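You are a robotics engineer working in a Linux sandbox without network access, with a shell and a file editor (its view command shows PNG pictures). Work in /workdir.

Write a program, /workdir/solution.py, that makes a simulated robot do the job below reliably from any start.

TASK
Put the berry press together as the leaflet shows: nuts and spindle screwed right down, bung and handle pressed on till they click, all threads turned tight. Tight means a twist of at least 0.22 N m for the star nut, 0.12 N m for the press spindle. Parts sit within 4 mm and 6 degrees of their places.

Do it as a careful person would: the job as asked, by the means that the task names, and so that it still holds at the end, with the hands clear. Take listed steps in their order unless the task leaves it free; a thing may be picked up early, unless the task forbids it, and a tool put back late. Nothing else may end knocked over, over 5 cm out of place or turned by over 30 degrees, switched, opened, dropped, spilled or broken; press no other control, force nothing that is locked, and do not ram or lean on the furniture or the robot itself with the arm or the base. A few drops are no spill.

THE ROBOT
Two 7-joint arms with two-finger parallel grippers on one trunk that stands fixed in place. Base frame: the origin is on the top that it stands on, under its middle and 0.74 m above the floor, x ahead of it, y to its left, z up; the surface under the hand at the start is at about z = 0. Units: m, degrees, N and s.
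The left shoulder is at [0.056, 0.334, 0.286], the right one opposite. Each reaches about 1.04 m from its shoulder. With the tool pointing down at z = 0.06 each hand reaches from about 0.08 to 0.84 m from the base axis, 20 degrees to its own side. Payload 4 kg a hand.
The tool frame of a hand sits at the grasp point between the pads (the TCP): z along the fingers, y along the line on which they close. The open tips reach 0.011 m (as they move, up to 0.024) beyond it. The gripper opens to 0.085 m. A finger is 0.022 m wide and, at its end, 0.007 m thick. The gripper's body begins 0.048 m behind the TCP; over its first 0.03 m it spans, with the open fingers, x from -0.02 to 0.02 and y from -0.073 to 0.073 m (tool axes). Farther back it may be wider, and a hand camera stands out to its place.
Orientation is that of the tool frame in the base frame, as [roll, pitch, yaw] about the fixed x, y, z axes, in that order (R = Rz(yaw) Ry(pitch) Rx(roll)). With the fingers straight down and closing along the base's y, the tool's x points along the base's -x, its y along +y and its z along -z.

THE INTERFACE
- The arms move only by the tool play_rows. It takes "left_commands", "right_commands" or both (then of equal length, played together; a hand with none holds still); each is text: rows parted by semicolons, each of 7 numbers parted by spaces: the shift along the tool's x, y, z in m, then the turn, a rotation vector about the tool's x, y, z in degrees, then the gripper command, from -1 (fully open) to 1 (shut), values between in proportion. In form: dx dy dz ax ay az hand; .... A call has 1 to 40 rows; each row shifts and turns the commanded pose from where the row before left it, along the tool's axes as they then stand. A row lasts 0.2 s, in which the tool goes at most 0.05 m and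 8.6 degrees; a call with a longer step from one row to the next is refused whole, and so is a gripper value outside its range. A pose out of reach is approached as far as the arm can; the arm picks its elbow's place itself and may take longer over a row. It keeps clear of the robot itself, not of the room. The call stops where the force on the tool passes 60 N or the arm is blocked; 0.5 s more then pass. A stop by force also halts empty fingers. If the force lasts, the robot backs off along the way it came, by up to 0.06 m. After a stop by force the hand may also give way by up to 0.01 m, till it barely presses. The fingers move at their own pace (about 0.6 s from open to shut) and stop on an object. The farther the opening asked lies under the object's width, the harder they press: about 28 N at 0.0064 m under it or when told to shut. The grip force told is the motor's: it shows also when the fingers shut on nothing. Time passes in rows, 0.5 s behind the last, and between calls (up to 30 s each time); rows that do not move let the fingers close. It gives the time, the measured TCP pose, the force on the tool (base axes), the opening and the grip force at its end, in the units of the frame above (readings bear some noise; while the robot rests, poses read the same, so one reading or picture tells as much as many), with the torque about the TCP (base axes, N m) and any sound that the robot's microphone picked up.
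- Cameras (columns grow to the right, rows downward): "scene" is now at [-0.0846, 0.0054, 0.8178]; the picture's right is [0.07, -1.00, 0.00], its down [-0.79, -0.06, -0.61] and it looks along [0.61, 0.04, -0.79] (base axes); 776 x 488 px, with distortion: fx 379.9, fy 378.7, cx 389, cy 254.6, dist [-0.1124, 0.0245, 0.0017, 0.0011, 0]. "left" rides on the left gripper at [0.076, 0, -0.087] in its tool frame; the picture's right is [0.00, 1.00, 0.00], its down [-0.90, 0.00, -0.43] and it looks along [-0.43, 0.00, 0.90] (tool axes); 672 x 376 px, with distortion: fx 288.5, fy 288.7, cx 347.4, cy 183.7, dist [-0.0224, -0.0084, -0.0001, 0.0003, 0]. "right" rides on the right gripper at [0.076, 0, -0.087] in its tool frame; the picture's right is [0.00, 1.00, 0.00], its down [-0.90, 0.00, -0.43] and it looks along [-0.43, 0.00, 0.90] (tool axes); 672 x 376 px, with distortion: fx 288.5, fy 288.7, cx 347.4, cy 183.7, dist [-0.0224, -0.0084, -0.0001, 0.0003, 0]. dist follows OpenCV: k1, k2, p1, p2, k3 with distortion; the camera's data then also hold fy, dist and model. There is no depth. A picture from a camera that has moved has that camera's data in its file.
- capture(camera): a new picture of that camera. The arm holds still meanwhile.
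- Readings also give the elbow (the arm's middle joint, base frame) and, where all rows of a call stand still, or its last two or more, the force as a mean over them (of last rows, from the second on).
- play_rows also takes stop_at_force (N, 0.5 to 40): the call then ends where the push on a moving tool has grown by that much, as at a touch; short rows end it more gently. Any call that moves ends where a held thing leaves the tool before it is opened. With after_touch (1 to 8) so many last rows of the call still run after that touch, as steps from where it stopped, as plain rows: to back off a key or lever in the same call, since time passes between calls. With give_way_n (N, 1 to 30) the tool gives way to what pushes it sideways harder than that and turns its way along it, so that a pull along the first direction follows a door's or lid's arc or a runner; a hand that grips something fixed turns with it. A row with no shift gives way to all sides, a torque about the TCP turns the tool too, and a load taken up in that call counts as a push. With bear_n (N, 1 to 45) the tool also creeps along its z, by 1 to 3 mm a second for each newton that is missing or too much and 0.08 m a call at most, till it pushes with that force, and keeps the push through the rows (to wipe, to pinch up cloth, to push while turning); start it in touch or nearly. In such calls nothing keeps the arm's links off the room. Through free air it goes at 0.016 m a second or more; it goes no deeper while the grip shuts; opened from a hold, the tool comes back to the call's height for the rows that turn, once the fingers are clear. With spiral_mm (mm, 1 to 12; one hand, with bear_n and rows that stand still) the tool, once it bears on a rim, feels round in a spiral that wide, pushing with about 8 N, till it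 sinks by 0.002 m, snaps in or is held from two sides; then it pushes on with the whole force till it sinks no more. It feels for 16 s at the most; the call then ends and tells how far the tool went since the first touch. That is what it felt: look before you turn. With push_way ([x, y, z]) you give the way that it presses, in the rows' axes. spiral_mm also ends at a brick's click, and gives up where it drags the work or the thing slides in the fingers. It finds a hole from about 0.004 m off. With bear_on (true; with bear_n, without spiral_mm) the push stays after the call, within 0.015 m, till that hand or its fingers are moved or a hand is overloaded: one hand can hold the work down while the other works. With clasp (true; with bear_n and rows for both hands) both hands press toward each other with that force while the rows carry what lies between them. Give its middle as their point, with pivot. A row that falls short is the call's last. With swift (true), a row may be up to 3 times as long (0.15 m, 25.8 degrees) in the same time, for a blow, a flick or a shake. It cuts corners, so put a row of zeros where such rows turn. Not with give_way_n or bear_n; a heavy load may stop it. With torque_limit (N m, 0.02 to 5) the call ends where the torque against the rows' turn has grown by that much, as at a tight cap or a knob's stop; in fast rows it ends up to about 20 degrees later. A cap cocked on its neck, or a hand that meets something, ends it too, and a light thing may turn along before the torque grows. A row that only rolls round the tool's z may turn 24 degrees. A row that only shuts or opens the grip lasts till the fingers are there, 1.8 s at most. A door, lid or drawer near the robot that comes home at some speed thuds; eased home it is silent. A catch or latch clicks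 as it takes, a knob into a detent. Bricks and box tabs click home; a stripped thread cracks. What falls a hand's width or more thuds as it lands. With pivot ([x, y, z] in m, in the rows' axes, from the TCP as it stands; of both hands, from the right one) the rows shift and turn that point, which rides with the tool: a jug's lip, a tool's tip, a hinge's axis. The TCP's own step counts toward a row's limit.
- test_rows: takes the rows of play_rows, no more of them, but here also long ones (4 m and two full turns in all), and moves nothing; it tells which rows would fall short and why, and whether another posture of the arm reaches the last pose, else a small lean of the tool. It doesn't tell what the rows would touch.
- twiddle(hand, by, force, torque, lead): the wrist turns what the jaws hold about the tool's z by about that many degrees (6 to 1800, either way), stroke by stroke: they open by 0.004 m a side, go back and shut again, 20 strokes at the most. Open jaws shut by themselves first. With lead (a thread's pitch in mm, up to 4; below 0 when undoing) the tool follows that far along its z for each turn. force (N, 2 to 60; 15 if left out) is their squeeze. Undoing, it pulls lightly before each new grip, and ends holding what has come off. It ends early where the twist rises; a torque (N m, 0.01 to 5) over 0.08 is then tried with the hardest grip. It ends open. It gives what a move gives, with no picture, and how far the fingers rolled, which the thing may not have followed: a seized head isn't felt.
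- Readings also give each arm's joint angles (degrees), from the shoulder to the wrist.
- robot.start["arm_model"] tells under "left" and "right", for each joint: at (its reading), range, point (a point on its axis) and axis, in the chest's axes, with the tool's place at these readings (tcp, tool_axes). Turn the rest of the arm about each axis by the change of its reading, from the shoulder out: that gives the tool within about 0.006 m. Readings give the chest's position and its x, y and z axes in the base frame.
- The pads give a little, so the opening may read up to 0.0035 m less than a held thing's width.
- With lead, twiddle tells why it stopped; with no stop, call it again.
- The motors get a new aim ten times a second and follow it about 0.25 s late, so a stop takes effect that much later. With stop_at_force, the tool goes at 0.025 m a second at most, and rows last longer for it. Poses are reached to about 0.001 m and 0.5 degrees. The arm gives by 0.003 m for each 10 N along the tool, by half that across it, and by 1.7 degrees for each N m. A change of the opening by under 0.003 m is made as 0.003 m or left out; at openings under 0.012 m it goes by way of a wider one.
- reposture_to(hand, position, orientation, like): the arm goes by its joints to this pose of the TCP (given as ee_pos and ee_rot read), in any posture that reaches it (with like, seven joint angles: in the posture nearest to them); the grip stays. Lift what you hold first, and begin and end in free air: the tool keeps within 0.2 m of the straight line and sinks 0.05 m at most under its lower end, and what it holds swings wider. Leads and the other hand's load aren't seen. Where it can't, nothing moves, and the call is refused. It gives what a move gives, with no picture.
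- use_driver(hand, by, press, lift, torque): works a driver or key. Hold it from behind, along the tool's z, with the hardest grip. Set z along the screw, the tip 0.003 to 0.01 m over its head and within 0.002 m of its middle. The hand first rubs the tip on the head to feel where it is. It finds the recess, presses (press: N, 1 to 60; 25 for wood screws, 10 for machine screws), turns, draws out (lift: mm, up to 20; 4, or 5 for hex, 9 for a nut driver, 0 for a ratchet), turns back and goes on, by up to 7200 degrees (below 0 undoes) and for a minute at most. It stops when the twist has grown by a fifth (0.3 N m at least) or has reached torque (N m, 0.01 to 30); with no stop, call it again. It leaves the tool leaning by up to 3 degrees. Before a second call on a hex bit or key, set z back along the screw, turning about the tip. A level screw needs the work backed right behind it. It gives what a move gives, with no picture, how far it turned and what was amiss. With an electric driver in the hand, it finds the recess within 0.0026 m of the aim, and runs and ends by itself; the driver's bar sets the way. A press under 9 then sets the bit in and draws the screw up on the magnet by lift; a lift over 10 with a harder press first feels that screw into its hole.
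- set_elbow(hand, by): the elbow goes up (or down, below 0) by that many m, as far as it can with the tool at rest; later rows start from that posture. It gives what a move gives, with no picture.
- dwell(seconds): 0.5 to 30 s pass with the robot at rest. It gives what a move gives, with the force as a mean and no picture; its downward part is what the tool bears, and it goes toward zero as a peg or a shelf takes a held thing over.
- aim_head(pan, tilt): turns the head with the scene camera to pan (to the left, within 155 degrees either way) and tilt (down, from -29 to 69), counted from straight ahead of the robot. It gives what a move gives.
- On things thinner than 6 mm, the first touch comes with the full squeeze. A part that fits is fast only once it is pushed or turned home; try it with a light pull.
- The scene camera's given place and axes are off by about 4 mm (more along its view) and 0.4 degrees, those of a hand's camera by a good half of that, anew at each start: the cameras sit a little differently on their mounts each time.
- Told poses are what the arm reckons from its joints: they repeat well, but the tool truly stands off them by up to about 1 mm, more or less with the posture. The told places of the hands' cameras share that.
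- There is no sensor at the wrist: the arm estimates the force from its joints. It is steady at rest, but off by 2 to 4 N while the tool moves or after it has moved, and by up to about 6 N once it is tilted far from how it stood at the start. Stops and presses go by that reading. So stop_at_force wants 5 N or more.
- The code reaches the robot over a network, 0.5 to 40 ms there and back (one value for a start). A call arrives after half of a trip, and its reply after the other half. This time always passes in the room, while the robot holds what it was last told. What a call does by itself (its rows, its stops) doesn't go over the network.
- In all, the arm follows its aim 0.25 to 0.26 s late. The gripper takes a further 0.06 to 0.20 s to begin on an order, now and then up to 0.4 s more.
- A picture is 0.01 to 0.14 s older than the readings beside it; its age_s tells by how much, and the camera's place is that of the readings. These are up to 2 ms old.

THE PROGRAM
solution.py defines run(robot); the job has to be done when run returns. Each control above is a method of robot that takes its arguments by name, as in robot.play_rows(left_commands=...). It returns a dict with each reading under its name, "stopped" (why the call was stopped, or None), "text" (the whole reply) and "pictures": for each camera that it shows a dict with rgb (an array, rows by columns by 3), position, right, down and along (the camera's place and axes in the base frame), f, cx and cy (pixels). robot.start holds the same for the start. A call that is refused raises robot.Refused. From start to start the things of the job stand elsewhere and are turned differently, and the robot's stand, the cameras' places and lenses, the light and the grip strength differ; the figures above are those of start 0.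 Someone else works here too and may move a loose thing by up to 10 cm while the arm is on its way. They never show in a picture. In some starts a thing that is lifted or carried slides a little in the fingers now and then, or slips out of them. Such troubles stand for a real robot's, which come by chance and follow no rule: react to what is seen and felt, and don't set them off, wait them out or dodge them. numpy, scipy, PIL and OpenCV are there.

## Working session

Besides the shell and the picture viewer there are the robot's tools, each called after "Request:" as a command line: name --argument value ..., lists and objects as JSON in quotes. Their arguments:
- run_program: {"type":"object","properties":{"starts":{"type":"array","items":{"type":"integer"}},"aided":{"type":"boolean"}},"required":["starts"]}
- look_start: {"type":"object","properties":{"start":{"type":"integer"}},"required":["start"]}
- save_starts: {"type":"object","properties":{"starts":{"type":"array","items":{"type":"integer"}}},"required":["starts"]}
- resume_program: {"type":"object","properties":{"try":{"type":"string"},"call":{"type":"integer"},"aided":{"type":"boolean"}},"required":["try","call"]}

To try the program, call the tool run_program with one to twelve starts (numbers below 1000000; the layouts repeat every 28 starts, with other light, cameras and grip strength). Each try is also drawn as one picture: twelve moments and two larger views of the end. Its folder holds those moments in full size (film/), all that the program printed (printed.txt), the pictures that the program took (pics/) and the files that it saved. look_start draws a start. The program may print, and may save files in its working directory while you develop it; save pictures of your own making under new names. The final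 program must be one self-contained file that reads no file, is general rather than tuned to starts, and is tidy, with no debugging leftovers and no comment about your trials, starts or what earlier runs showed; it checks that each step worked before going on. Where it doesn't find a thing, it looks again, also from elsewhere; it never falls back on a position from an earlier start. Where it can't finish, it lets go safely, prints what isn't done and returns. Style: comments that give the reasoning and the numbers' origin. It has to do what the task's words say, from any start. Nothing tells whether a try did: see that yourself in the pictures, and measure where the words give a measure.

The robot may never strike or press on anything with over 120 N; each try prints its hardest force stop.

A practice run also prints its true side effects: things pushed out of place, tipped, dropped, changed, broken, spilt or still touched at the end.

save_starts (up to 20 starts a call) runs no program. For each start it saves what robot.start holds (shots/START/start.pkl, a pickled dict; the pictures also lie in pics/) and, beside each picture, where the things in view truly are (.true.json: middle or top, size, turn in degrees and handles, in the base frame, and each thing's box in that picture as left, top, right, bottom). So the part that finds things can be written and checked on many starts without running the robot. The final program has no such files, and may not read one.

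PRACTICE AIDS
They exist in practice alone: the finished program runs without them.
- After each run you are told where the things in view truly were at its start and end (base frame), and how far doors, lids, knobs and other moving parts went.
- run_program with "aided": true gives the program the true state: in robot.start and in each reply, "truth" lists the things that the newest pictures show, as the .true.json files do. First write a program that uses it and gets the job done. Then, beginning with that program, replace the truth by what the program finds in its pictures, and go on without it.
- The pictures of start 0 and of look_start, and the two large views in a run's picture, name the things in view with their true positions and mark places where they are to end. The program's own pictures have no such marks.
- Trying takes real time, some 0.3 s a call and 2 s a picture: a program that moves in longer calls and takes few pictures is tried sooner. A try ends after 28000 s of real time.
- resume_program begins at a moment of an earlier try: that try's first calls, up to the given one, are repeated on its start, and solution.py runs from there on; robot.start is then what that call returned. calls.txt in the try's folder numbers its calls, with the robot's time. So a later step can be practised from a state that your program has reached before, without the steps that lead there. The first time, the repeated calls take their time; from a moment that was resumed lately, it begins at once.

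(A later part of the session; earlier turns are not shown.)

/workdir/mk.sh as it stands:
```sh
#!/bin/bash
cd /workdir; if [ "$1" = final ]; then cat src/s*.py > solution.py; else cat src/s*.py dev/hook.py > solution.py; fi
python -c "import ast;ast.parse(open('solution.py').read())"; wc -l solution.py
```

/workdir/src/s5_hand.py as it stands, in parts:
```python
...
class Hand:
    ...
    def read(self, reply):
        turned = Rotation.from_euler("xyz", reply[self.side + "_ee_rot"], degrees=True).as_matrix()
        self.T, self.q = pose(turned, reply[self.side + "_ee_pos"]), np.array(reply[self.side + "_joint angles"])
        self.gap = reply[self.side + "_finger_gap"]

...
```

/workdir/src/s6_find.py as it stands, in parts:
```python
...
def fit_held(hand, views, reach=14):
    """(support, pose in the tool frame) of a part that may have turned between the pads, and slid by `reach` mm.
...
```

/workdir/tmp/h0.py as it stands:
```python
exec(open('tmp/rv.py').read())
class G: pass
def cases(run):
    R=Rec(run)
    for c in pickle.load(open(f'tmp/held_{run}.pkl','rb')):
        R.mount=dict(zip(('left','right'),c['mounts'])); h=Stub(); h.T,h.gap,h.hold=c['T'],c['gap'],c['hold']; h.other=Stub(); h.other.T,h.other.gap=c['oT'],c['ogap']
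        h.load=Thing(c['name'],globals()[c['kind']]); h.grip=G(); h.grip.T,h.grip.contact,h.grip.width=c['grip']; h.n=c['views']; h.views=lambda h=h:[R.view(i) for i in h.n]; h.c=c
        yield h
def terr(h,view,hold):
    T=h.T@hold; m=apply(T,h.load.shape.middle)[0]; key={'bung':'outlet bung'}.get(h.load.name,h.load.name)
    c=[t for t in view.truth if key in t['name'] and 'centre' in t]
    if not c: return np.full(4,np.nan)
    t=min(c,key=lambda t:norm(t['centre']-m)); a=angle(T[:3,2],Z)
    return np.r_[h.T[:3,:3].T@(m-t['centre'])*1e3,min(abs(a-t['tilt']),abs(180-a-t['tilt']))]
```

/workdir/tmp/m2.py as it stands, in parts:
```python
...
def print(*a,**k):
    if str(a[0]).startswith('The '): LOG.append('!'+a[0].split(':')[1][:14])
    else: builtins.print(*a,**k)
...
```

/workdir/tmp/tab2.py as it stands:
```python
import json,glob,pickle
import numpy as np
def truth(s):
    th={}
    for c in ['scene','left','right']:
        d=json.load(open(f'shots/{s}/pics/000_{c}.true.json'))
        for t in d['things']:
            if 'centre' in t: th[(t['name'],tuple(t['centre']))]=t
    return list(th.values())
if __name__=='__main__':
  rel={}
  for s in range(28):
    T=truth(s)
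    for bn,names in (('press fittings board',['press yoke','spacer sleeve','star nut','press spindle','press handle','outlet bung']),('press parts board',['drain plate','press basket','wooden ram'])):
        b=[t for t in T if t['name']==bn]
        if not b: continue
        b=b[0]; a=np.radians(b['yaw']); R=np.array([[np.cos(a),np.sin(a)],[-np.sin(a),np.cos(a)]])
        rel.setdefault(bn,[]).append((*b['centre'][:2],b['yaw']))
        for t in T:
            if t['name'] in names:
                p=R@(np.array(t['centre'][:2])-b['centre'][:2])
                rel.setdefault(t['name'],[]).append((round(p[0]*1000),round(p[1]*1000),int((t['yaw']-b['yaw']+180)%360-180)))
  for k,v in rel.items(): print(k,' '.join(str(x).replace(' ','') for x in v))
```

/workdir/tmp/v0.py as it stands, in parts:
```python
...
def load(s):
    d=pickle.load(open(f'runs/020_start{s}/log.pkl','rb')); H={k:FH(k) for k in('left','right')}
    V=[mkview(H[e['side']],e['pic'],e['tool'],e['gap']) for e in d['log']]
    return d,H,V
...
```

```bash
cd /workdir && cat tmp/v0.py | head -5; cat > tmp/h1.py <<'E'
exec(open('tmp/h0.py').read())
import time,sys
for run in sys.argv[1:]:
  for h in cases(run):
    v=h.views(); t=time.process_time()
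    s0,a=fit_held(h,v,41) if 0 else (0,0)
    s,hold=fit_held(h,v)
    if s<0.75 or h.load.name=='ram':
        s2,h2=fit_held(h,v,40)
        print(run[4:],h.n,h.load.name,f'{s:.2f}',terr(h,v[-1],hold),f'| wide {s2:.2f}',terr(h,v[-1],h2),f'{time.process_time()-t:.1f}s')
E
export OMP_NUM_THREADS=1 OPENBLAS_NUM_THREADS=1; python tmp/h1.py 028_start10 028_start11 026_start12 026_start21 026_start24 026_start26 026_start3
```

```text
import sys,pickle,time,glob; sys.path.insert(0,'tmp')
exec(''.join(open(f).read() for f in sorted(glob.glob('src/s[1-9]*.py'))))
from tab2 import truth
np.set_printoptions(linewidth=200,suppress=True,precision=2)
class FH:
start10 [287, 300] ram 0.75 [ 0.15 -0.27 -1.15  0.15] | wide 0.85 [ 0.15 -0.27 -1.15  0.15] 0.9s
start10 [314, 319] ram 0.73 [ 0.64  0.21 -1.57  0.79] | wide 0.83 [ 0.64  0.21 -1.57  0.79] 0.9s
start10 [325, 331] ram 0.42 [-0.11  0.37 -0.81  0.16] | wide 0.52 [-0.11  0.37 -0.81  0.16] 0.8s
start10 [341, 347] ram 0.75 [ 0.77  0.22 -1.51  0.66] | wide 0.85 [ 0.77  0.22 -1.51  0.66] 0.9s
start10 [354, 359] ram 0.76 [ 0.61 -0.16 -1.27  0.53] | wide 0.86 [ 0.61 -0.16 -1.27  0.53] 0.8s
start10 [365, 371] ram 0.52 [ 1.17  0.11 -1.54  0.75] | wide 0.62 [ 1.17  0.11 -1.54  0.75] 0.8s
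start10 [381, 386] ram 0.76 [ 0.91  0.01 -1.42  1.03] | wide 0.86 [ 0.91  0.01 -1.42  1.03] 0.8s
start10 [393, 398] ram 0.76 [ 0.91  0.3  -0.92  1.11] | wide 0.86 [ 0.91  0.3  -0.92  1.11] 0.8s
start10 [410, 415] ram 0.74 [ 0.28  0.5  -1.58  0.24] | wide 0.84 [ 0.28  0.5  -1.58  0.24] 0.9s
start10 [422, 427] ram 0.74 [ 0.41  0.04 -1.    0.61] | wide 0.84 [ 0.41  0.04 -1.    0.61] 0.9s
start10 [439, 443] ram 0.74 [ 0.33  0.2  -1.66  0.17] | wide 0.84 [ 0.33  0.2  -1.66  0.17] 0.9s
start10 [450, 454] ram 0.73 [ 0.6  -0.14 -1.6   1.06] | wide 0.83 [ 0.6  -0.14 -1.6   1.06] 0.9s
start10 [473, 480] ram 0.89 [ 0.66  0.3  -1.72  0.45] | wide 0.89 [ 0.66  0.3  -1.72  0.45] 0.6s
start11 [402, 408] star nut 0.47 [-0.01  0.75  0.72  2.85] | wide 0.47 [-0.01  0.75  0.72  2.85] 1.0s
start11 [420, 425] star nut 0.47 [-1.29  1.    0.89  0.85] | wide 0.47 [-1.29  1.    0.89  0.85] 0.9s
start11 [466, 471] spindle 0.71 [-1.97 -0.59  0.41  1.1 ] | wide 0.71 [-1.97 -0.59  0.41  1.1 ] 0.5s
start11 [478, 482] spindle 0.74 [-2.56  0.46 -1.04  0.21] | wide 0.74 [-2.56  0.46 -1.04  0.21] 0.5s
start11 [491, 489] spindle 0.67 [-2.51 -0.11 -1.99  1.24] | wide 0.67 [-2.51 -0.11 -1.99  1.24] 0.5s
start12 [198] ram 1.04 [1.59 0.54 0.31 0.58] | wide 1.04 [1.59 0.54 0.31 0.58] 0.3s
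start12 [203] ram 0.95 [1.07 0.37 0.27 0.36] | wide 0.95 [1.07 0.37 0.27 0.36] 0.3s
start12 [206] ram 0.96 [1.59 0.47 0.39 0.75] | wide 0.96 [1.59 0.47 0.39 0.75] 0.3s
start12 [325] star nut 0.65 [-4.27 -1.12  6.5   1.74] | wide 0.77 [-4.21 -1.17  6.67  0.1 ] 0.3s
start12 [325, 330] star nut 0.70 [ 0.96 -1.12  1.27  0.86] | wide 0.70 [ 0.96 -1.12  1.27  0.86] 0.6s
start12 [336] star nut 0.65 [-4.38 -0.94  6.34  1.66] | wide 0.72 [-4.25 -0.96  6.51  0.04] 0.3s
start12 [336, 341] star nut 0.73 [ 0.94 -1.06  1.05  0.73] | wide 0.73 [ 0.94 -1.06  1.05  0.73] 0.5s
start12 [452] spindle 0.67 [-2.36 -0.89 36.09 24.56] | wide 0.67 [-2.36 -0.89 36.09 24.56] 0.3s
start12 [465] spindle 0.59 [-5.56  0.23 26.82 23.97] | wide 0.40 [-28.83   0.39 -13.57  16.32] 0.4s
start12 [465, 470] spindle 0.74 [-1.1   0.28 -0.03  0.27] | wide 0.74 [-1.1   0.28 -0.03  0.27] 0.5s
start21 [182] ram 0.99 [1.02 0.85 0.19 0.32] | wide 0.99 [1.02 0.85 0.19 0.32] 0.3s
start21 [187] ram 0.94 [ 1.46  0.46 -0.64  0.17] | wide 0.94 [ 1.46  0.46 -0.64  0.17] 0.3s
start21 [190] ram 0.95 [ 1.12 -0.08 -0.22  0.24] | wide 0.95 [ 1.12 -0.08 -0.22  0.24] 0.3s
start21 [265] yoke 0.74 [0.28 0.49 0.6  0.1 ] | wide 0.74 [0.28 0.49 0.6  0.1 ] 0.3s
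start21 [330] star nut 0.55 [-0.44 -0.04  0.92  0.1 ] | wide 0.55 [-0.44 -0.04  0.92  0.1 ] 0.6s
start21 [333] star nut 0.64 [ 0.22 -0.52  0.56  0.25] | wide 0.64 [ 0.25 -0.52  0.64  0.2 ] 0.3s
start21 [348] star nut 0.50 [ 1.72 -0.74  1.03  0.1 ] | wide 0.50 [ 1.72 -0.74  1.03  0.1 ] 0.5s
start21 [354] star nut 0.68 [-0.42  0.67  3.05  3.91] | wide 0.71 [-0.57  0.63  3.42  5.59] 0.3s
start21 [357] star nut 0.53 [0.17 0.7  2.86 3.44] | wide 0.50 [-9.2   0.67 12.97  3.24] 0.5s
start24 [208] ram 0.94 [ 0.93 -0.29 -0.03  0.34] | wide 0.94 [ 0.93 -0.29 -0.03  0.34] 0.4s
start24 [212] ram 0.93 [ 0.67 -1.34 -0.73  0.29] | wide 0.93 [ 0.67 -1.34 -0.73  0.29] 0.3s
start24 [215] ram 0.97 [ 0.76 -1.01 -0.18  0.32] | wide 0.97 [ 0.76 -1.01 -0.18  0.32] 0.3s
start24 [258] sleeve 0.74 [ 0.83 -1.87  2.16  0.47] | wide 0.74 [ 0.83 -1.87  2.16  0.47] 0.3s
start24 [327] star nut 0.52 [-1.29 -1.54  3.35  8.08] | wide 0.45 [ 0.76 -1.54  0.02  0.62] 0.5s
start24 [327, 331] star nut 0.57 [-0.02 -1.57  0.99  0.62] | wide 0.57 [-0.02 -1.57  0.99  0.62] 0.9s
start24 [337] star nut 0.41 [-0.59 -1.03  0.95  0.83] | wide 0.41 [-0.59 -1.03  0.95  0.83] 0.5s
start24 [351, 363] star nut 0.40 [-1.82 -1.44  5.22  3.25] | wide 0.40 [-1.82 -1.44  5.22  3.25] 1.0s
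start24 [371] star nut 0.41 [-2.5  -0.83  5.45  4.59] | wide 0.41 [-2.5  -0.83  5.45  4.59] 0.5s
start24 [375] star nut 0.68 [-2.26 -1.62  5.85  3.77] | wide 0.68 [-2.26 -1.62  5.85  3.77] 0.3s
start24 [378] star nut 0.67 [-2.41 -1.39  5.87  3.71] | wide 0.67 [-2.41 -1.39  5.87  3.71] 0.3s
start24 [408] star nut 0.70 [ 0.68 -1.07 -0.36  0.4 ] | wide 0.78 [-0.79 -1.01  2.62  4.68] 0.4s
start24 [424] star nut 0.49 [ 0.61 -1.24 -0.04  0.17] | wide 0.49 [ 0.61 -1.24 -0.04  0.17] 0.5s
start24 [439] star nut 0.54 [0.5  1.   0.4  1.35] | wide 0.54 [0.5  1.   0.4  1.35] 0.6s
start24 [446] star nut 0.39 [0.93 1.53 0.19 0.35] | wide 0.39 [0.93 1.53 0.19 0.35] 0.6s
start24 [446, 450] star nut 0.72 [ 1.21  0.48 -0.34  0.37] | wide 0.72 [ 1.21  0.48 -0.34  0.37] 0.7s
start24 [459, 457] star nut 0.72 [1.09 1.57 0.16 1.11] | wide 0.72 [1.09 1.57 0.16 1.11] 0.7s
start24 [468] star nut 0.55 [ 0.33 -0.58  2.4   2.07] | wide 0.55 [ 0.33 -0.58  2.4   2.07] 0.5s
start24 [468, 473] star nut 0.64 [2.17 0.44 1.47 1.26] | wide 0.64 [2.17 0.44 1.47 1.26] 0.7s
start24 [480, 488] star nut 0.69 [1.65 0.02 0.87 2.85] | wide 0.69 [1.65 0.02 0.87 2.85] 0.7s
start24 [496, 499] star nut 0.67 [1.34 0.1  0.75 0.95] | wide 0.67 [1.34 0.1  0.75 0.95] 0.7s
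start24 [504, 507] star nut 0.66 [1.25 0.13 1.12 0.14] | wide 0.66 [1.25 0.13 1.12 0.14] 0.6s
start24 [511] star nut 0.74 [-0.93  0.27  3.    2.43] | wide 0.68 [-1.34  0.27  3.56  0.24] 0.3s
start24 [511, 514] star nut 0.65 [1.57 0.25 1.   1.63] | wide 0.65 [1.57 0.25 1.   1.63] 0.6s
start24 [550] spindle 0.69 [ 2.4  -1.06 -1.26  3.1 ] | wide 0.69 [ 2.4  -1.06 -1.26  3.1 ] 0.3s
start24 [555] spindle 0.58 [ 2.49 -1.28 -0.67  3.14] | wide 0.58 [ 2.49 -1.28 -0.67  3.14] 0.6s
start26 [198, 202] basket 0.60 [-1.24 -0.55  2.02  1.14] | wide 0.60 [-1.24 -0.55  2.02  1.14] 1.9s
start26 [230] ram 0.93 [ 0.47 -0.03 -0.01  0.63] | wide 0.93 [ 0.47 -0.03 -0.01  0.63] 0.4s
start26 [230, 235] ram 0.75 [ 0.48 -0.   -0.04  0.68] | wide 0.75 [ 0.48 -0.   -0.04  0.68] 0.7s
start26 [242] ram 0.96 [ 0.61 -0.52 -0.93  0.64] | wide 0.96 [ 0.61 -0.52 -0.93  0.64] 0.4s
start26 [245] ram 0.99 [ 0.89 -0.34 -0.01  0.46] | wide 0.99 [ 0.89 -0.34 -0.01  0.46] 0.3s
start26 [302, 308] sleeve 0.70 [-1.79 -0.19  2.97  1.23] | wide 0.70 [-1.79 -0.19  2.97  1.23] 0.6s
start26 [348] yoke 0.71 [0.17 0.44 1.41 0.44] | wide 0.71 [0.17 0.44 1.41 0.44] 0.4s
start26 [366, 372] star nut 0.70 [-0.54  0.5   3.11  0.63] | wide 0.70 [-0.54  0.5   3.11  0.63] 0.7s
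start26 [434] star nut 0.53 [ 0.37 -1.2   2.41  4.39] | wide 0.53 [ 0.37 -1.2   2.41  4.39] 0.5s
start26 [446] star nut 0.48 [-0.89 -0.72  4.26  4.42] | wide 0.44 [ 1.57 -0.67  2.32  0.89] 0.5s
start26 [449] star nut 0.44 [ 1.44 -0.29  1.36  0.74] | wide 0.44 [ 1.44 -0.29  1.36  0.74] 0.5s
start26 [492] spindle 0.54 [ 2.98 -1.24 32.09 21.21] | wide 0.54 [-2.72 -0.54  2.12  0.78] 0.5s
start3 [124, 128] bung 0.74 [ 0.34 -1.08  0.81  0.63] | wide 0.74 [ 0.34 -1.08  0.81  0.63] 0.6s
start3 [137, 141] bung 0.65 [ 0.2  -0.24  0.71  1.26] | wide 0.65 [ 0.2  -0.24  0.71  1.26] 0.5s
start3 [167, 171] bung 0.67 [ 1.25 -0.32  0.49  2.79] | wide 0.67 [ 1.25 -0.32  0.49  2.79] 0.6s
start3 [200] drain plate 0.74 [-0.23 -0.32  0.93  0.84] | wide 0.74 [-0.23 -0.32  0.93  0.84] 0.5s
start3 [243] ram 0.94 [ 0.09 -0.74 -0.04  0.99] | wide 0.94 [ 0.09 -0.74 -0.04  0.99] 0.4s
start3 [248] ram 0.91 [ 0.27 -1.13  0.05  0.23] | wide 0.91 [ 0.27 -1.13  0.05  0.23] 0.4s
start3 [251] ram 0.93 [ 0.85 -0.59  0.3   0.23] | wide 0.93 [ 0.85 -0.59  0.3   0.23] 0.4s
start3 [300] sleeve 0.71 [ 1.59  0.   -1.45  0.81] | wide 0.71 [ 1.59  0.   -1.45  0.81] 0.3s
start3 [375] yoke 0.74 [0.57 0.12 0.85 0.28] | wide 0.74 [0.57 0.12 0.85 0.28] 0.4s
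start3 [378] yoke 0.69 [1.26 0.53 0.99 0.7 ] | wide 0.69 [1.26 0.53 0.99 0.7 ] 0.4s
start3 [407] star nut 0.73 [0.42 0.08 0.6  5.93] | wide 0.73 [0.42 0.08 0.6  5.93] 0.3s
start3 [410] star nut 0.74 [0.41 0.16 0.69 5.89] | wide 0.74 [0.41 0.16 0.69 5.89] 0.3s
start3 [439, 443] star nut 0.56 [ 1.59 -0.04  0.86  2.63] | wide 0.57 [-0.79 -0.05  2.41  6.19] 1.0s
start3 [449] star nut 0.71 [-3.22 -0.12  6.02  4.  ] | wide 0.61 [-5.29 -0.16  8.13  0.7 ] 0.3s
start3 [449, 453] star nut 0.52 [-0.03 -0.29  0.78  1.73] | wide 0.52 [-0.03 -0.29  0.78  1.73] 0.9s
start3 [512] spindle 0.68 [ 0.24 -0.08  0.32  0.58] | wide 0.68 [ 0.24 -0.08  0.32  0.58] 0.4s
```

```bash
cd /workdir && ./mk.sh && rm -rf dev/src_029 && cp -r src dev/src_029 && export OMP_NUM_THREADS=1 OPENBLAS_NUM_THREADS=1 && timeout 400 python tmp/m2.py 16 2>&1 | tail -4
```

```text
2016 solution.py
16 sim 966 cpu 59 bun:l16@3,PUT,r12@4,l16@29,c54(19s) dra:r22@0,c25 bas:r10@0,c33 ram:r24@15,c48 sle:r19@15,c85 sle:r19@0,c61 yok:r30@0,c35 sta:l37@3,c50 sta:l32@0,c47 spi:r12@2,l29@44,c44 han:l24@0,c76
```

Request:
run_program --starts '[16,17,18,19,20,22]' --aided true

```text
start 16: the program ran to its end; ended at 1396 s after 468 calls; force stops 0; side effects: none; picture: runs/029_start16/film.png
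truly, at the start (base frame, m): berry press base middle [0.509, -0.06, 0.089], turned 19.0 degrees; drain plate middle [0.598, -0.285, 0.024], turned 125.0 degrees; press basket middle [0.378, -0.436, 0.052], turned 74.0 degrees; wooden ram middle [0.363, -0.273, 0.055], turned 87.0 degrees; press yoke middle [0.485, 0.195, 0.02], turned 92.0 degrees; spacer sleeve middle [0.385, 0.115, 0.075], turned 90.0 degrees; spacer sleeve middle [0.385, 0.185, 0.075], turned 90.0 degrees; star nut middle [0.641, 0.183, 0.011], turned -143.0 degrees; star nut middle [0.548, 0.218, 0.02], turned 41.0 degrees; press spindle middle [0.333, 0.235, 0.019], turned -179.0 degrees; press handle middle [0.442, 0.368, 0.021], turned -121.0 degrees; outlet bung middle [0.563, 0.279, 0.018], turned 120.0 degrees; press fittings board middle [0.485, 0.225, 0.02], turned 90.0 degrees; berry press leaflet middle [0.156, -0.029, 0.133], turned 89.0 degrees; press parts board middle [0.472, -0.366, 0.005], turned 89.0 degrees
truly, at the end (base frame, m): berry press base middle [0.509, -0.06, 0.089], turned 19.0 degrees; drain plate middle [0.503, -0.042, 0.037], turned 148.0 degrees; press basket middle [0.503, -0.041, 0.071], turned 146.0 degrees; wooden ram middle [0.503, -0.043, 0.098], turned 70.0 degrees; press yoke middle [0.503, -0.042, 0.161], turned -161.0 degrees; spacer sleeve middle [0.422, -0.072, 0.084], turned 68.0 degrees; spacer sleeve middle [0.583, -0.014, 0.084], turned 41.0 degrees; star nut middle [0.423, -0.071, 0.177], turned 175.0 degrees; star nut middle [0.583, -0.014, 0.177], turned 54.0 degrees; press spindle middle [0.503, -0.042, 0.19], turned 118.0 degrees; press handle middle [0.503, -0.042, 0.234], turned -160.0 degrees; outlet bung middle [0.529, -0.115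, 0.046], turned 155.0 degrees
The bung: it has slid in the fingers.
The press is put together.

start 17: the program ran to its end; ended at 1389 s after 469 calls; force stops 0; side effects: none; picture: runs/029_start17/film.png
truly, at the start (base frame, m): berry press base middle [0.506, 0.101, 0.089], turned 52.0 degrees; drain plate middle [0.406, -0.137, 0.024], turned 44.0 degrees; press basket middle [0.26, -0.183, 0.052], turned 45.0 degrees; wooden ram middle [0.301, -0.042, 0.055], turned 39.0 degrees; press yoke middle [0.715, 0.276, 0.02], turned 43.0 degrees; spacer sleeve middle [0.589, 0.299, 0.075], turned 41.0 degrees; spacer sleeve middle [0.642, 0.345, 0.075], turned 41.0 degrees; star nut middle [0.719, 0.148, 0.02], turned 41.0 degrees; star nut middle [0.797, 0.213, 0.02], turned 1.0 degrees; press spindle middle [0.726, 0.462, 0.019], turned 105.0 degrees; press handle middle [0.906, 0.351, 0.013], turned -177.0 degrees; outlet bung middle [0.876, 0.232, 0.018], turned -92.0 degrees; berry press leaflet middle [0.318, 0.284, 0.133], turned 45.0 degrees; press parts board middle [0.305, -0.141, 0.005], turned 44.0 degrees; press fittings board middle [0.737, 0.296, 0.02], turned 41.0 degrees
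truly, at the end (base frame, m): berry press base middle [0.505, 0.101, 0.089], turned 51.0 degrees; drain plate middle [0.491, 0.113, 0.037], turned 56.0 degrees; press basket middle [0.491, 0.113, 0.071], turned 106.0 degrees; wooden ram middle [0.491, 0.112, 0.098], turned 71.0 degrees; press yoke middle [0.491, 0.113, 0.161], turned 51.0 degrees; spacer sleeve middle [0.544, 0.178, 0.084], turned 38.0 degrees; spacer sleeve middle [0.438, 0.046, 0.084], turned 3.0 degrees; star nut middle [0.544, 0.179, 0.177], turned -70.0 degrees; star nut middle [0.438, 0.046, 0.177], turned -35.0 degrees; press spindle middle [0.491, 0.113, 0.19], turned 4.0 degrees; press handle middle [0.491, 0.113, 0.234], turned -129.0 degrees; outlet bung middle [0.551, 0.065, 0.046], turned 36.0 degrees
truly, parts that move: citrus press lever turns from 80 (shut) to 0 (open) degrees: 80 at the start, 80 to 80 on the way, 80 at the end; nut mill crank turns from 0 (shut) to 360 (open) degrees: -72000 at the start, -72000 to -72000 on the way, -72000 at the end
The press is put together.

start 18: the program ran to its end; ended at 1822 s after 651 calls; force stops 0; side effects: none; picture: runs/029_start18/film.png
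truly, at the start (base frame, m): berry press base middle [0.525, 0.082, 0.089], turned -144.0 degrees; drain plate middle [0.444, -0.147, 0.024], turned 50.0 degrees; press basket middle [0.372, -0.29, 0.052], turned -115.0 degrees; wooden ram middle [0.234, -0.097, 0.055], turned 105.0 degrees; press yoke middle [0.749, 0.331, 0.02], turned -135.0 degrees; spacer sleeve middle [0.608, 0.267, 0.075], turned 45.0 degrees; spacer sleeve middle [0.658, 0.317, 0.075], turned 45.0 degrees; star nut middle [0.749, 0.125, 0.02], turned 45.0 degrees; star nut middle [0.808, 0.215, 0.02], turned -161.0 degrees; press spindle middle [0.692, 0.387, 0.021], turned 58.0 degrees; press handle middle [0.894, 0.346, 0.021], turned -76.0 degrees; outlet bung middle [0.858, 0.189, 0.018], turned 29.0 degrees; berry press leaflet middle [0.399, 0.376, 0.133], turned 45.0 degrees; press parts board middle [0.343, -0.161, 0.005], turned 50.0 degrees; press fittings board middle [0.756, 0.274, 0.02], turned 45.0 degrees
truly, at the end (base frame, m): berry press base middle [0.525, 0.082, 0.089], turned -144.0 degrees; drain plate middle [0.536, 0.068, 0.037], turned 61.0 degrees; press basket middle [0.536, 0.068, 0.071], turned -77.0 degrees; wooden ram middle [0.536, 0.067, 0.098], turned 151.0 degrees; press yoke middle [0.536, 0.068, 0.161], turned -144.0 degrees; spacer sleeve middle [0.468, 0.018, 0.084], turned 12.0 degrees; spacer sleeve middle [0.605, 0.117, 0.084], turned 21.0 degrees; star nut middle [0.468, 0.017, 0.177], turned 68.0 degrees; star nut middle [0.604, 0.118, 0.177], turned -111.0 degrees; press spindle middle [0.536, 0.068, 0.19], turned -96.0 degrees; press handle middle [0.536, 0.068, 0.234], turned -144.0 degrees; outlet bung middle [0.49, 0.129, 0.046],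 turned -119.0 degrees
truly, parts that move: citrus press lever turns from 80 (shut) to 0 (open) degrees: 80 at the start, 80 to 80 on the way, 80 at the end
The bung: it has left the fingers.
The bung: it doesn't lie as it was seen before.
The bung: it has slid in the fingers.
The bung: it doesn't click.
The spindle: it doesn't lie as it was seen before.
The press is put together.

start 19: the program ran to its end; ended at 1688 s after 577 calls; force stops 0; side effects: none; picture: runs/029_start19/film.png
truly, at the start (base frame, m): berry press base middle [0.561, 0.04, 0.089], turned -66.0 degrees; drain plate middle [0.468, -0.175, 0.024], turned -59.0 degrees; press basket middle [0.305, -0.232, 0.052], turned 167.0 degrees; wooden ram middle [0.327, -0.048, 0.055], turned 75.0 degrees; press yoke middle [0.72, 0.271, 0.02], turned 45.0 degrees; spacer sleeve middle [0.593, 0.289, 0.075], turned 43.0 degrees; spacer sleeve middle [0.644, 0.337, 0.075], turned 43.0 degrees; star nut middle [0.716, 0.162, 0.02], turned -92.0 degrees; star nut middle [0.785, 0.194, 0.02], turned 43.0 degrees; press spindle middle [0.717, 0.466, 0.015], turned 72.0 degrees; press handle middle [0.937, 0.381, 0.012], turned -75.0 degrees; outlet bung middle [0.814, 0.262, 0.018], turned -70.0 degrees; berry press leaflet middle [0.293, 0.284, 0.133], turned 52.0 degrees; press parts board middle [0.332, -0.141, 0.005], turned 45.0 degrees
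truly, at the end (base frame, m): berry press base middle [0.561, 0.04, 0.089], turned -66.0 degrees; drain plate middle [0.577, 0.046, 0.037], turned -19.0 degrees; press basket middle [0.578, 0.047, 0.071], turned -119.0 degrees; wooden ram middle [0.578, 0.048, 0.098], turned 109.0 degrees; press yoke middle [0.577, 0.048, 0.161], turned -66.0 degrees; spacer sleeve middle [0.612, -0.03, 0.084], turned 29.0 degrees; spacer sleeve middle [0.543, 0.125, 0.084], turned 21.0 degrees; star nut middle [0.612, -0.03, 0.177], turned -152.0 degrees; star nut middle [0.543, 0.125, 0.177], turned 26.0 degrees; press spindle middle [0.577, 0.048, 0.19], turned 130.0 degrees; press handle middle [0.577, 0.048, 0.234], turned -66.0 degrees; outlet bung middle [0.508, 0.017, 0.046], turned 121.0 degrees
truly, parts that move: citrus press lever turns from 80 (shut) to 0 (open) degrees: 80 at the start, 80 to 80 on the way, 80 at the end; nut mill crank turns from 0 (shut) to 360 (open) degrees: -72000 at the start, -72000 to -72000 on the way, -72000 at the end
The spindle: it has left the fingers.
The press is put together.

start 20: the program ran to its end; ended at 1307 s after 453 calls; force stops 0; side effects: none; picture: runs/029_start20/film.png
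truly, at the start (base frame, m): berry press base middle [0.487, 0.042, 0.089], turned 88.0 degrees; drain plate middle [0.449, -0.179, 0.024], turned 56.0 degrees; press basket middle [0.638, -0.332, 0.052], turned 80.0 degrees; wooden ram middle [0.474, -0.341, 0.055], turned 157.0 degrees; press yoke middle [0.518, 0.292, 0.02], turned 92.0 degrees; spacer sleeve middle [0.418, 0.213, 0.075], turned 90.0 degrees; spacer sleeve middle [0.418, 0.283, 0.075], turned 90.0 degrees; star nut middle [0.618, 0.212, 0.02], turned 90.0 degrees; star nut middle [0.584, 0.297, 0.02], turned 68.0 degrees; press spindle middle [0.385, 0.406, 0.021], turned 73.0 degrees; press handle middle [0.557, 0.454, 0.021], turned -13.0 degrees; outlet bung middle [0.647, 0.404, 0.018], turned 11.0 degrees; press parts board middle [0.55, -0.27, 0.005], turned 87.0 degrees; press fittings board middle [0.518, 0.322, 0.02], turned 90.0 degrees; berry press leaflet middle [0.214, -0.037, 0.133], turned 93.0 degrees
truly, at the end (base frame, m): berry press base middle [0.487, 0.042, 0.089], turned 88.0 degrees; drain plate middle [0.469, 0.042, 0.037], turned 89.0 degrees; press basket middle [0.469, 0.042, 0.071], turned 177.0 degrees; wooden ram middle [0.468, 0.042, 0.098], turned -172.0 degrees; press yoke middle [0.469, 0.042, 0.161], turned 88.0 degrees; spacer sleeve middle [0.466, -0.043, 0.084], turned 64.0 degrees; spacer sleeve middle [0.473, 0.127, 0.084], turned 75.0 degrees; star nut middle [0.466, -0.042, 0.177], turned -176.0 degrees; star nut middle [0.472, 0.127, 0.177], turned 64.0 degrees; press spindle middle [0.469, 0.042, 0.19], turned 114.0 degrees; press handle middle [0.469, 0.042, 0.234], turned -92.0 degrees; outlet bung middle [0.546, 0.04, 0.046], turned 110.0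 degrees
truly, parts that move: citrus press lever turns from 80 (shut) to 0 (open) degrees: 80 at the start, 80 to 80 on the way, 80 at the end
The ram: it has left the fingers.
The press is put together.

start 22: the program ran to its end; ended at 1469 s after 499 calls; force stops 0; side effects: none; picture: runs/029_start22/film.png
truly, at the start (base frame, m): berry press base middle [0.492, 0.119, 0.089], turned 45.0 degrees; drain plate middle [0.42, -0.14, 0.024], turned 43.0 degrees; press basket middle [0.323, -0.27, 0.052], turned 42.0 degrees; wooden ram middle [0.266, -0.111, 0.055], turned -115.0 degrees; press yoke middle [0.717, 0.279, 0.02], turned 51.0 degrees; spacer sleeve middle [0.589, 0.284, 0.075], turned 49.0 degrees; spacer sleeve middle [0.635, 0.337, 0.075], turned 49.0 degrees; star nut middle [0.741, 0.153, 0.02], turned 49.0 degrees; star nut middle [0.791, 0.236, 0.02], turned -167.0 degrees; press spindle middle [0.674, 0.417, 0.021], turned -156.0 degrees; press handle middle [0.814, 0.409, 0.021], turned -56.0 degrees; outlet bung middle [0.859, 0.26, 0.018], turned 84.0 degrees; press parts board middle [0.318, -0.141, 0.005], turned 43.0 degrees; berry press leaflet middle [0.273, 0.199, 0.133], turned 43.0 degrees; press fittings board middle [0.737, 0.302, 0.02], turned 49.0 degrees; citrus press lever middle [0.772, 0.786, 0.386], turned to 80.0 degrees (shut 80.0, open 0.0)
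truly, at the end (base frame, m): berry press base middle [0.492, 0.119, 0.089], turned 45.0 degrees; drain plate middle [0.479, 0.132, 0.037], turned 29.0 degrees; press basket middle [0.48, 0.132, 0.071], turned 17.0 degrees; wooden ram middle [0.479, 0.131, 0.098], turned -70.0 degrees; press yoke middle [0.478, 0.132, 0.161], turned 45.0 degrees; spacer sleeve middle [0.539, 0.192, 0.084], turned 43.0 degrees; spacer sleeve middle [0.418, 0.073, 0.084], turned 8.0 degrees; star nut middle [0.539, 0.192, 0.177], turned 22.0 degrees; star nut middle [0.418, 0.072, 0.177], turned 19.0 degrees; press spindle middle [0.478, 0.132, 0.19], turned -151.0 degrees; press handle middle [0.479, 0.132, 0.234], turned -140.0 degrees; outlet bung middle [0.532, 0.077, 0.046], turned -70.0 degrees
truly, parts that move: citrus press lever turns from 80 (shut) to 0 (open) degrees: 80 at the start, 80 to 80 on the way, 80 at the end
The press is put together.
```

```bash
cd /workdir && sed -n '/ATTEMPT handle/,/DONE handle/p' runs/029_start22/log.txt | cut -c1-175; sed -n '/ATTEMPT bung/,/DONE bung/p' runs/029_start18/log.txt | cut -c1-165 | grep -v "held bung"| head -70
```

```text
[  1381 #446 c 154] ATTEMPT handle
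[  1381 #446 c 161]   pick handle ('left', 24, array([ 3.4,  1.6, 30.1]), array([-0.2, -0.1, -1. ]), 'lean', 15)
[  1400 #454 c 161]   search handle r0.01 n1 -> 1.13 mid [814.1 408.1  20. ] tilt 0 err [ 1.1  0.1 -1. ]
[  1400 #454 c 161]   confirm handle 1.14 d [-0.2 -0.4 -0.1] r [ 0.   0.1 -0.1] mid [814.1 408.   19.9] tilt 0 err [ 1.1  0.  -1.1]
[  1406 #457 c 161]   closed left 23.7 of 24
[  1410 #460 c 161]   held handle 0.87  vs grip d [-0.9 -0.1 -0.6] r [-0.   0.5  0.2] mid [813.5 408.3  80.3] tilt 1 err [ 0.5  0.3 -0.7]
[  1410 #460 c 162]   put_down
[  1416 #464 c 162]   held handle 0.89  vs grip d [-1.  -0.1 -0.7] r [0.1 0.7 0.1] mid [379.  -67.8  89.4] tilt 0 err [ 0.  -0.8 -1.6]
[  1424 #465 c 162]     play_rows {'stop_at_force': 7} ['stopped in row 37 (left hand): the force on the '] p [381.8 -65.7  37.8] F [-0.8  0.7  2. ] gap 23.7
[  1427 #467 c 162]   pick handle ('left', 24, array([ 0. ,  0. , 29.6]), array([ 0.,  0., -1.]), 'lean', 0)
[  1431 #471 c 162]   search handle r0.01 n1 -> 1.23 mid [380.2 -67.5  19.9] tilt 0 err [ 0.2 -0.5 -1.1]
[  1431 #471 c 162]   confirm handle 1.25 d [ 0.6  0.6 -0.1] r [-0.1  0.3  0. ] mid [380.1 -67.5  19.9] tilt 0 err [ 0.1 -0.5 -1.1]
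[  1436 #474 c 163]   closed left 23.9 of 24
[  1440 #477 c 163]   held handle 1.02  vs grip d [-0.8  0.  -0.6] r [0.  0.4 0.4] mid [380.9 -67.   79.4] tilt 1 err [ 0.9 -0.  -1.6]
[  1444 #481 c 163]   held handle 0.48  vs grip d [-0.5  0.2 -0.4] r [0.  0.1 0.5] mid [479.1 131.8 266.2] tilt 1 err [ 0.1 -0.2 -1.8]
[  1444 #481 c 163]   press 0.73 d [-0.1 -0.1 -0. ] r [0.  0.  0.3] at [479.4 131.8  -0.9]
[  1446 #484 c 164]   held handle 0.60  vs grip d [-0.6  0.4 -0.4] r [ 0.1 -0.1  0.3] mid [479.  132.2 259.8] tilt 0 err [-0.   0.2 -2.2]
[  1446 #484 c 164]   press 0.74 d [-0.1  0.1 -0. ] r [0. 0. 0.] at [479.3 131.9  -0.9]
[  1451 #486 c 164]     play_rows {'stop_at_force': 7} ['stopped in row 14 (left hand): the force on the '] p [478.7 131.6 250.6] F [-1.1  0.5  0.7] gap 23.9
[  1452 #487 c 164]     play_rows {'bear_n': 15} [] p [478.9 131.5 250.4] F [-3.6  1.6 12.6] gap 23.9
[  1452 #487 c 164]   inserted off 0.5 -2.9 0.1 cost 53
[  1452 #487 c 164]   press_home
[  1459 #491 c 164]     play_rows {'stop_at_force': 7} ['stopped in row 9 (left hand): the force on the t'] p [480.2 130.9 271.4] F [-1.4  0.1  1.2] gap 0.0
[  1460 #492 c 164]     play_rows {'bear_n': 23} [] p [480.3 130.8 271.1] F [-4.5  2.  18. ] gap 0.0
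[  1461 #493 c 164]     play_rows {'bear_n': 31} ['heard: snap'] p [479.9 131.3 269.9] F [-7.   2.8 28.9] gap 0.0
[  1467 #498 c 164]   seated handle n1 0.68 off 0.4 0.1 0.1 mid [479.6 132.1 231.2] tilt 0 err [ 0.6  0.1 -2.8]
[  1467 #498 c 164] DONE handle
[   218 # 88 c 100] ATTEMPT bung
[   218 # 88 c 123]   pick bung ('left', 12, array([19.4,  0. , -7.5]), array([-0.7,  0. ,  0.7]), 'lean', 41)
[   255 # 92 c 123]   search bung r0.01 n1 -> 1.57 mid [858.7 189.4  17.1] tilt 94 err [ 0.7  0.4 -0.9]
[   255 # 92 c 123]   confirm bung 1.59 d [2.  1.9 0.1] r [-0.   0.1  0.4] mid [858.6 189.3  17.3] tilt 94 err [ 0.6  0.3 -0.7]
[   261 # 95 c 123]   closed left 12.0 of 12
[   265 # 98 c 128]   put_down
[   285 #103 c 129]     play_rows {'stop_at_force': 7} ['stopped in row 37 (left hand): the force on the '] p [370.6 -52.1  39. ] F [-1.7 -0.3  0.6] gap 12.0
[   288 #105 c 150]   pick bung ('left', 12, array([17.4,  0. , -4.7]), array([-1. ,  0. ,  0.3]), 'lean', 11)
[   313 #109 c 150]   search bung r0.01 n1 -> 1.21 mid [387.8 -33.6  17.1] tilt 94 err [-0.2  1.4 -0.9]
[   313 #109 c 150]   confirm bung 1.23 d [ 1.7 -0.7  0. ] r [ 0.2 -0.2  1. ] mid [387.8 -33.5  17.1] tilt 94 err [-0.2  1.5 -0.9]
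[   318 #112 c 150]   closed left 12.0 of 12
[   322 #115 c 154]   pass_over
[   336 #119 c 154]     reposture_to {'hand': 'left', 'position': [0.6318431325048546, 0.26305848526248915, 0.2923799193268404], 'orientation': [-115.88820246666181,
[   336 #119 c 154] TROUBLE in pass_over : it has left the fingers
[   336 #119 c 154] ATTEMPT bung
[   336 #119 c 154]   locate
[   358 #130 c 155]   search bung r0.16 n3 -> 0.00 
[   369 #137 c 155]   search bung r0.16 n2 -> 0.00 
[   379 #143 c 155]   search bung r0.16 n2 -> 0.76 mid [777.  321.8  17.1] tilt 94 err [-1.  -1.2 -0.9]
[   386 #148 c 156]   search bung r0.01 n3 -> 1.43 mid [777.1 322.2  17.1] tilt 94 err [-0.9 -0.8 -0.9]
[   386 #148 c 158]   pick bung ('left', 36, array([-10.1, -15.6,  18. ]), array([0.9, 0.5, 0. ]), 'lean', 11)
[   392 #152 c 159]   search bung r0.01 n1 -> 1.52 mid [777.  322.   17.2] tilt 94 err [-1.  -1.  -0.8]
[   392 #152 c 159]   confirm bung 1.48 d [-0.  -0.2  0.1] r [ 0. -0.  0.] mid [777.  322.   17.2] tilt 94 err [-1.  -1.  -0.8]
[   398 #155 c 159]   closed left 36.0 of 36
[   402 #158 c 159]   put_down
[   416 #163 c 159]     play_rows {'stop_at_force': 7} ['stopped in row 37 (left hand): the force on the '] p [384.5 -41.6  34. ] F [-1.   0.4 -0.6] gap 36.0
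[   419 #165 c 177]   pick bung ('left', 12, array([-15.,   0.,  -0.]), array([1., 0., 0.]), 'lean', 4)
[   445 #169 c 178]   search bung r0.04 n1 -> 1.54 mid [383.5 -40.5  17.1] tilt 94 err [-0.5  0.5 -0.9]
[   445 #169 c 178] TROUBLE in confirm : it doesn't lie as it was seen before
[   445 #169 c 178] ATTEMPT bung
[   445 #169 c 205]   pick bung ('right', 12, array([-18.,   0.,  -0.]), array([1., 0., 0.]), 'lean', 4)
[   488 #179 c 205]   search bung r0.01 n1 -> 1.46 mid [384.5 -41.   17.1] tilt 94 err [ 0.5  0.  -0.9]
[   488 #179 c 205]   confirm bung 1.45 d [ 1.  -0.5  0. ] r [0.  0.2 0.5] mid [384.5 -41.   17.2] tilt 94 err [ 0.5  0.  -0.8]
[   494 #182 c 205]   closed right 11.6 of 12
[   498 #185 c 207]   pass_over
[   511 #195 c 208]   HELD2 bung 1.21 vs grip d [ 1.2  0.3 -2.2] r [-0.  -5.8 -0.1] mid [411.6 -12.5 214.4] tilt 61 err [-1.4 -0.5  0.4]
[   511 #195 c 208] TROUBLE in pass_over : it has slid in the fingers
[   511 #195 c 208] ATTEMPT bung
[   512 #197 c 209]   pass_over
[   525 #207 c 210]   HELD2 bung 1.23 vs grip d [ 1.8  0.4 -2.5] r [-0.  -6.  -0.1] mid [410.9 -12.6 214.4] tilt 61 err [-2.1 -0.6  0.4]
[   530 #210 c 210]   closed left 16.4 of 16
[   545 #221 c 210]   press 1.03 d [-1.3 -0.9  0. ] r [-0.   0.  -0.2] at [534.7  66.3  -0.9]
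[   552 #224 c 210]   press 0.78 d [ 0.2  0.6 -0. ] r [-0.   0.   0.1] at [534.9  66.9  -0.9]
[   556 #226 c 211]     play_rows {'stop_at_force': 7} ['stopped in row 11 (left hand): the force on the '] p [488.8 129.   81.8] F [-1.1 -1.1 -3.4] gap 16.4
[   557 #227 c 211]     play_rows {'bear_n': 15} [] p [489.4 129.   78.9] F [-5.   2.3 13.5] gap 16.4
[   557 #227 c 211]   inserted off 1.3 -1.8 0.4 cost 35
[   557 #227 c 211]   press_home
[   558 #228 c 211]     play_rows {'bear_n': 23} [] p [490.1 128.9  78.1] F [-5.8  3.3 20.7] gap 16.4
[   559 #229 c 211]     play_rows {'bear_n': 31} [] p [490.7 129.2  75.5] F [-7.3  3.6 25.4] gap 16.0
[   560 #230 c 211]     play_rows {'bear_n': 39} [] p [490.8 129.5  74. ] F [-9.   4.9 35.6] gap 16.0
[   561 #231 c 211]     play_rows {'bear_n': 45} [] p [490.9 129.5  73.8] F [-11.4   6.2  43.9] gap 16.0
[   567 #235 c 211]     play_rows {'stop_at_force': 7} ['stopped in row 4 (left hand): the force on the t'] p [487.2 128.2  81.3] F [-2.   0.8 -0.8] gap 16.0
[   568 #236 c 211]     play_rows {'bear_n': 23} [] p [487.8 128.   80.9] F [-6.4  2.6 18.2] gap 16.0
[   569 #237 c 211]     play_rows {'bear_n': 31} [] p [488.9 128.2  76.9] F [-5.   4.5 23.5] gap 16.0
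[   570 #238 c 211]     play_rows {'bear_n': 39} [] p [489.1 128.4  75.8] F [-8.4  6.2 35.9] gap 16.0
[   571 #239 c 211]     play_rows {'bear_n': 45} [] p [489.2 128.3  75.5] F [-9.1  7.2 43.8] gap 16.0
[   571 #240 c 211] TROUBLE in press_home : it doesn't click
[   580 #243 c 211] ATTEMPT bung
[   580 #243 c 212]   pick bung ('left', 16, array([ 0. ,  0. , 46.9]), array([ 0.,  0., -1.]), 'lean', 0)
[   584 #247 c 212]   search bung r0.01 n1 -> 0.00 
[   584 #247 c 212]   confirm bung 0.87 d [ 1.5 -0.   0.1] r [-0.2 -0.1  0. ] mid [490.6 128.9  45.2] tilt 0 err [-2.4 -1.1 -7.8]
[   589 #250 c 212]   closed left 18.4 of 16
[   589 #250 c 212]   press_home
[   590 #251 c 212]     play_rows {'bear_n': 23} [] p [490.2 128.9  72.8] F [-7.   0.9 19.6] gap 18.4
[   591 #252 c 212]     play_rows {'bear_n': 31} [] p [490.2 129.   72.6] F [-10.7   2.9  31.1] gap 18.4
[   592 #253 c 212]     play_rows {'bear_n': 39} [] p [491.3 129.7  66.7] F [-9.8  3.7 28. ] gap 18.4
[   592 #254 c 212]     play_rows {'bear_n': 45} [] p [491.4 129.7  66.2] F [-14.1   6.7  44.6] gap 18.4
[   599 #258 c 212]     play_rows {'stop_at_force': 7} ['stopped in row 4 (left hand): the force on the t'] p [489.3 129.   82.9] F [-1.8 -1.6 -1.2] gap 16.0
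[   600 #259 c 212]     play_rows {'bear_n': 23} ['heard: snap'] p [489.4 129.   77.1] F [-2.5 -0.2  8. ] gap 16.0
[   608 #265 c 212]   seated bung n1 1.58 off 0.6 -0.6 0.3 mid [488.9 128.3  44.5] tilt 0 err [-1.1 -0.7 -1.5]
```

```bash
cd /workdir && cat > tmp/calls.py <<'E'
import sys,pickle,glob,numpy as np
np.set_printoptions(linewidth=200,suppress=True,precision=1)
R=pickle.load(open(glob.glob(f'runs/{sys.argv[1]}*')[0]+'/rec.pkl','rb')); a,b=map(int,sys.argv[2].split('-'))
for i in range(a,b+1):
    n,k,r=R[i]; side=k.get('hand') or k.get('camera') or ('left' if 'left_commands' in k else 'right')
    if len(sys.argv)>3: side=sys.argv[3]
    if isinstance(r,str): print(i,n,r); continue
    rows=k.get(side+'_commands'); s=''
    if rows: x=np.array([[float(v) for v in row.split()] for row in rows.split(';')]); s=f'{len(x)}r sum {x[:,:3].sum(0)*1e3}'
    o={a:b for a,b in k.items() if not a.endswith('commands') and a not in('like','push_way','position','orientation','hand')}
    if side+'_ee_pos' in r: print(i,n,s,o,'p',np.array(r[side+'_ee_pos'])*1e3,'rot',np.array(r[side+'_ee_rot']),'F',np.array(r[side+'_force']),'gap',round(r[side+'_finger_gap']*1e3,1))
    else: print(i,n,o)
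E
python tmp/calls.py 029_start18 226-241 left; python tmp/calls.py 029_start22 486-496 left;  python - <<'E'
import pickle
R=pickle.load(open('/workdir/runs/029_start18/rec.pkl','rb'))
print(R[231][2]['text'][:900])
E
```

```text
226 play_rows 15r sum [ 0.6 -0.2 28. ] {'stop_at_force': 7} p [488.8 129.   81.8] rot [-179.9    1.2 -163.6] F [-1.1 -1.1 -3.4] gap 16.4
227 play_rows 2r sum [0. 0. 0.] {'bear_n': 15} p [489.4 129.   78.9] rot [-179.9    1.4 -163.5] F [-5.   2.3 13.5] gap 16.4
228 play_rows 2r sum [0. 0. 0.] {'bear_n': 23} p [490.1 128.9  78.1] rot [-179.8    1.7 -163.5] F [-5.8  3.3 20.7] gap 16.4
229 play_rows 2r sum [0. 0. 0.] {'bear_n': 31} p [490.7 129.2  75.5] rot [-179.8    1.8 -163.5] F [-7.3  3.6 25.4] gap 16.0
230 play_rows 2r sum [0. 0. 0.] {'bear_n': 39} p [490.8 129.5  74. ] rot [-179.7    2.  -163.5] F [-9.   4.9 35.6] gap 16.0
231 play_rows 2r sum [0. 0. 0.] {'bear_n': 45} p [490.9 129.5  73.8] rot [-179.7    1.9 -163.5] F [-11.4   6.2  43.9] gap 16.0
232 play_rows 1r sum [0. 0. 0.] {} p [490.7 129.4  76. ] rot [-179.7    2.  -163.6] F [-1.3  0.3 -1.9] gap 26.4
233 play_rows 7r sum [  1.2  -0.2 -33. ] {} p [487.1 127.9  81.2] rot [ 179.5   -0.4 -163.5] F [-1.7  0.  -1.9] gap 26.8
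234 play_rows 1r sum [0. 0. 0.] {} p [487.1 128.6  81.4] rot [ 179.3   -0.9 -163.5] F [-2.   1.2 -1.1] gap 16.0
235 play_rows 13r sum [ 0.   0.  24.1] {'stop_at_force': 7} p [487.2 128.2  81.3] rot [ 179.3   -0.9 -163.6] F [-2.   0.8 -0.8] gap 16.0
236 play_rows 2r sum [0. 0. 0.] {'bear_n': 23} p [487.8 128.   80.9] rot [ 179.5   -0.5 -163.5] F [-6.4  2.6 18.2] gap 16.0
237 play_rows 2r sum [0. 0. 0.] {'bear_n': 31} p [488.9 128.2  76.9] rot [ 179.5   -0.2 -163.5] F [-5.   4.5 23.5] gap 16.0
238 play_rows 2r sum [0. 0. 0.] {'bear_n': 39} p [489.1 128.4  75.8] rot [ 179.5   -0.1 -163.5] F [-8.4  6.2 35.9] gap 16.0
239 play_rows 2r sum [0. 0. 0.] {'bear_n': 45} p [489.2 128.3  75.5] rot [ 179.5   -0.1 -163.5] F [-9.1  7.2 43.8] gap 16.0
240 play_rows 1r sum [ 0.  0. -5.] {} p [489.1 128.3  75.6] rot [ 179.4    0.1 -163.4] F [-5.8  5.9 34.4] gap 16.0
241 play_rows 1r sum [0. 0. 0.] {} p [489.  128.1  76.5] rot [ 179.4    0.2 -163.5] F [-0.5  0.3 -1.4] gap 26.4
486 play_rows 15r sum [ 0.  0. 30.] {'stop_at_force': 7} p [478.7 131.6 250.6] rot [ 179.8   -0.2 -135.3] F [-1.1  0.5  0.7] gap 23.9
487 play_rows 2r sum [0. 0. 0.] {'bear_n': 15} p [478.9 131.5 250.4] rot [-180.     0.  -135.3] F [-3.6  1.6 12.6] gap 23.9
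488 play_rows 1r sum [0. 0. 0.] {} p [478.7 131.6 250.5] rot [ 179.9   -0.1 -135.4] F [ 0.9  0.4 -0.2] gap 34.7
489 play_rows 8r sum [ -0.6  -0.1 -38.4] {} p [480.1 131.  281.5] rot [-180.    -0.1 -135.4] F [ 0.9 -0.4  0.1] gap 34.7
490 play_rows 1r sum [0. 0. 0.] {} p [480.1 131.  281.4] rot [ 179.9   -0.1 -135.4] F [ 0.8 -0.5  0.1] gap 0.0
491 play_rows 14r sum [ 0.  0. 26.] {'stop_at_force': 7} p [480.2 130.9 271.4] rot [ 179.9   -0.1 -135.4] F [-1.4  0.1  1.2] gap 0.0
492 play_rows 2r sum [0. 0. 0.] {'bear_n': 23} p [480.3 130.8 271.1] rot [-179.8    0.1 -135.4] F [-4.5  2.  18. ] gap 0.0
493 play_rows 2r sum [0. 0. 0.] {'bear_n': 31} p [479.9 131.3 269.9] rot [-179.6    0.2 -135.4] F [-7.   2.8 28.9] gap 0.0
494 play_rows 1r sum [-0. -0. -5.] {} p [479.6 131.5 270. ] rot [-179.6    0.1 -135.4] F [-4.2  2.2 20. ] gap 0.0
495 play_rows 1r sum [0. 0. 0.] {} p [479.3 131.7 270.1] rot [-179.6    0.1 -135.4] F [-0.7 -0.6  0.2] gap 34.7
496 play_rows 7r sum [ -0.2  -0.5 -70. ] {} p [480.3 131.6 329.2] rot [ 180.    -0.3 -135.4] F [ 0.  -0.5  1. ] gap 34.7
clock: 560.8
left_ee_pos: [0.4909, 0.1295, 0.0738]
left_ee_rot: [-179.7, 1.9, -163.5]
left_force: [-11.4, 6.2, 43.9]
left_mean force: [-11.23, 6.02, 42.53]
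left_ft_torque: [0.21, -0.15, 0.01]
left_finger_gap: 0.016
left_gripper_force: 30.9
left_joint angles: [19.3, 38.5, -9.4, 100.3, 10.7, 40.6, 128.9]
left_elbow: [0.3082, 0.249, 0.616]
right_ee_pos: [0.4828, -0.4997, 0.5888]
right_ee_rot: [155.3, 4.3, 77.0]
right_force: [2.8, 0.9, 1.2]
right_mean force: [2.91, 0.9, 1.14]
right_ft_torque: [-0.1, 0.56, -0.09]
right_finger_gap: 0.0232
right_gripper_force: 0.0
right_joint angles: [-21.1, 8.0, 1.1, 49.9, -0.1, 97.1, 100.1]
right_elbow: [0.1129, -0.3561, 0.7021]
left joints allow a turn about the tool's z of: [90.0, -360.0]
chest position: [-0.0, -0.0, 0.2859]
chest axes: [[1.0, 0.0, 0.0007], [0.0, 1.0, 0.0002], [-0.0007, -0.0002, 1.0]]
head pan, tilt: [-2.5, 56.1]
```

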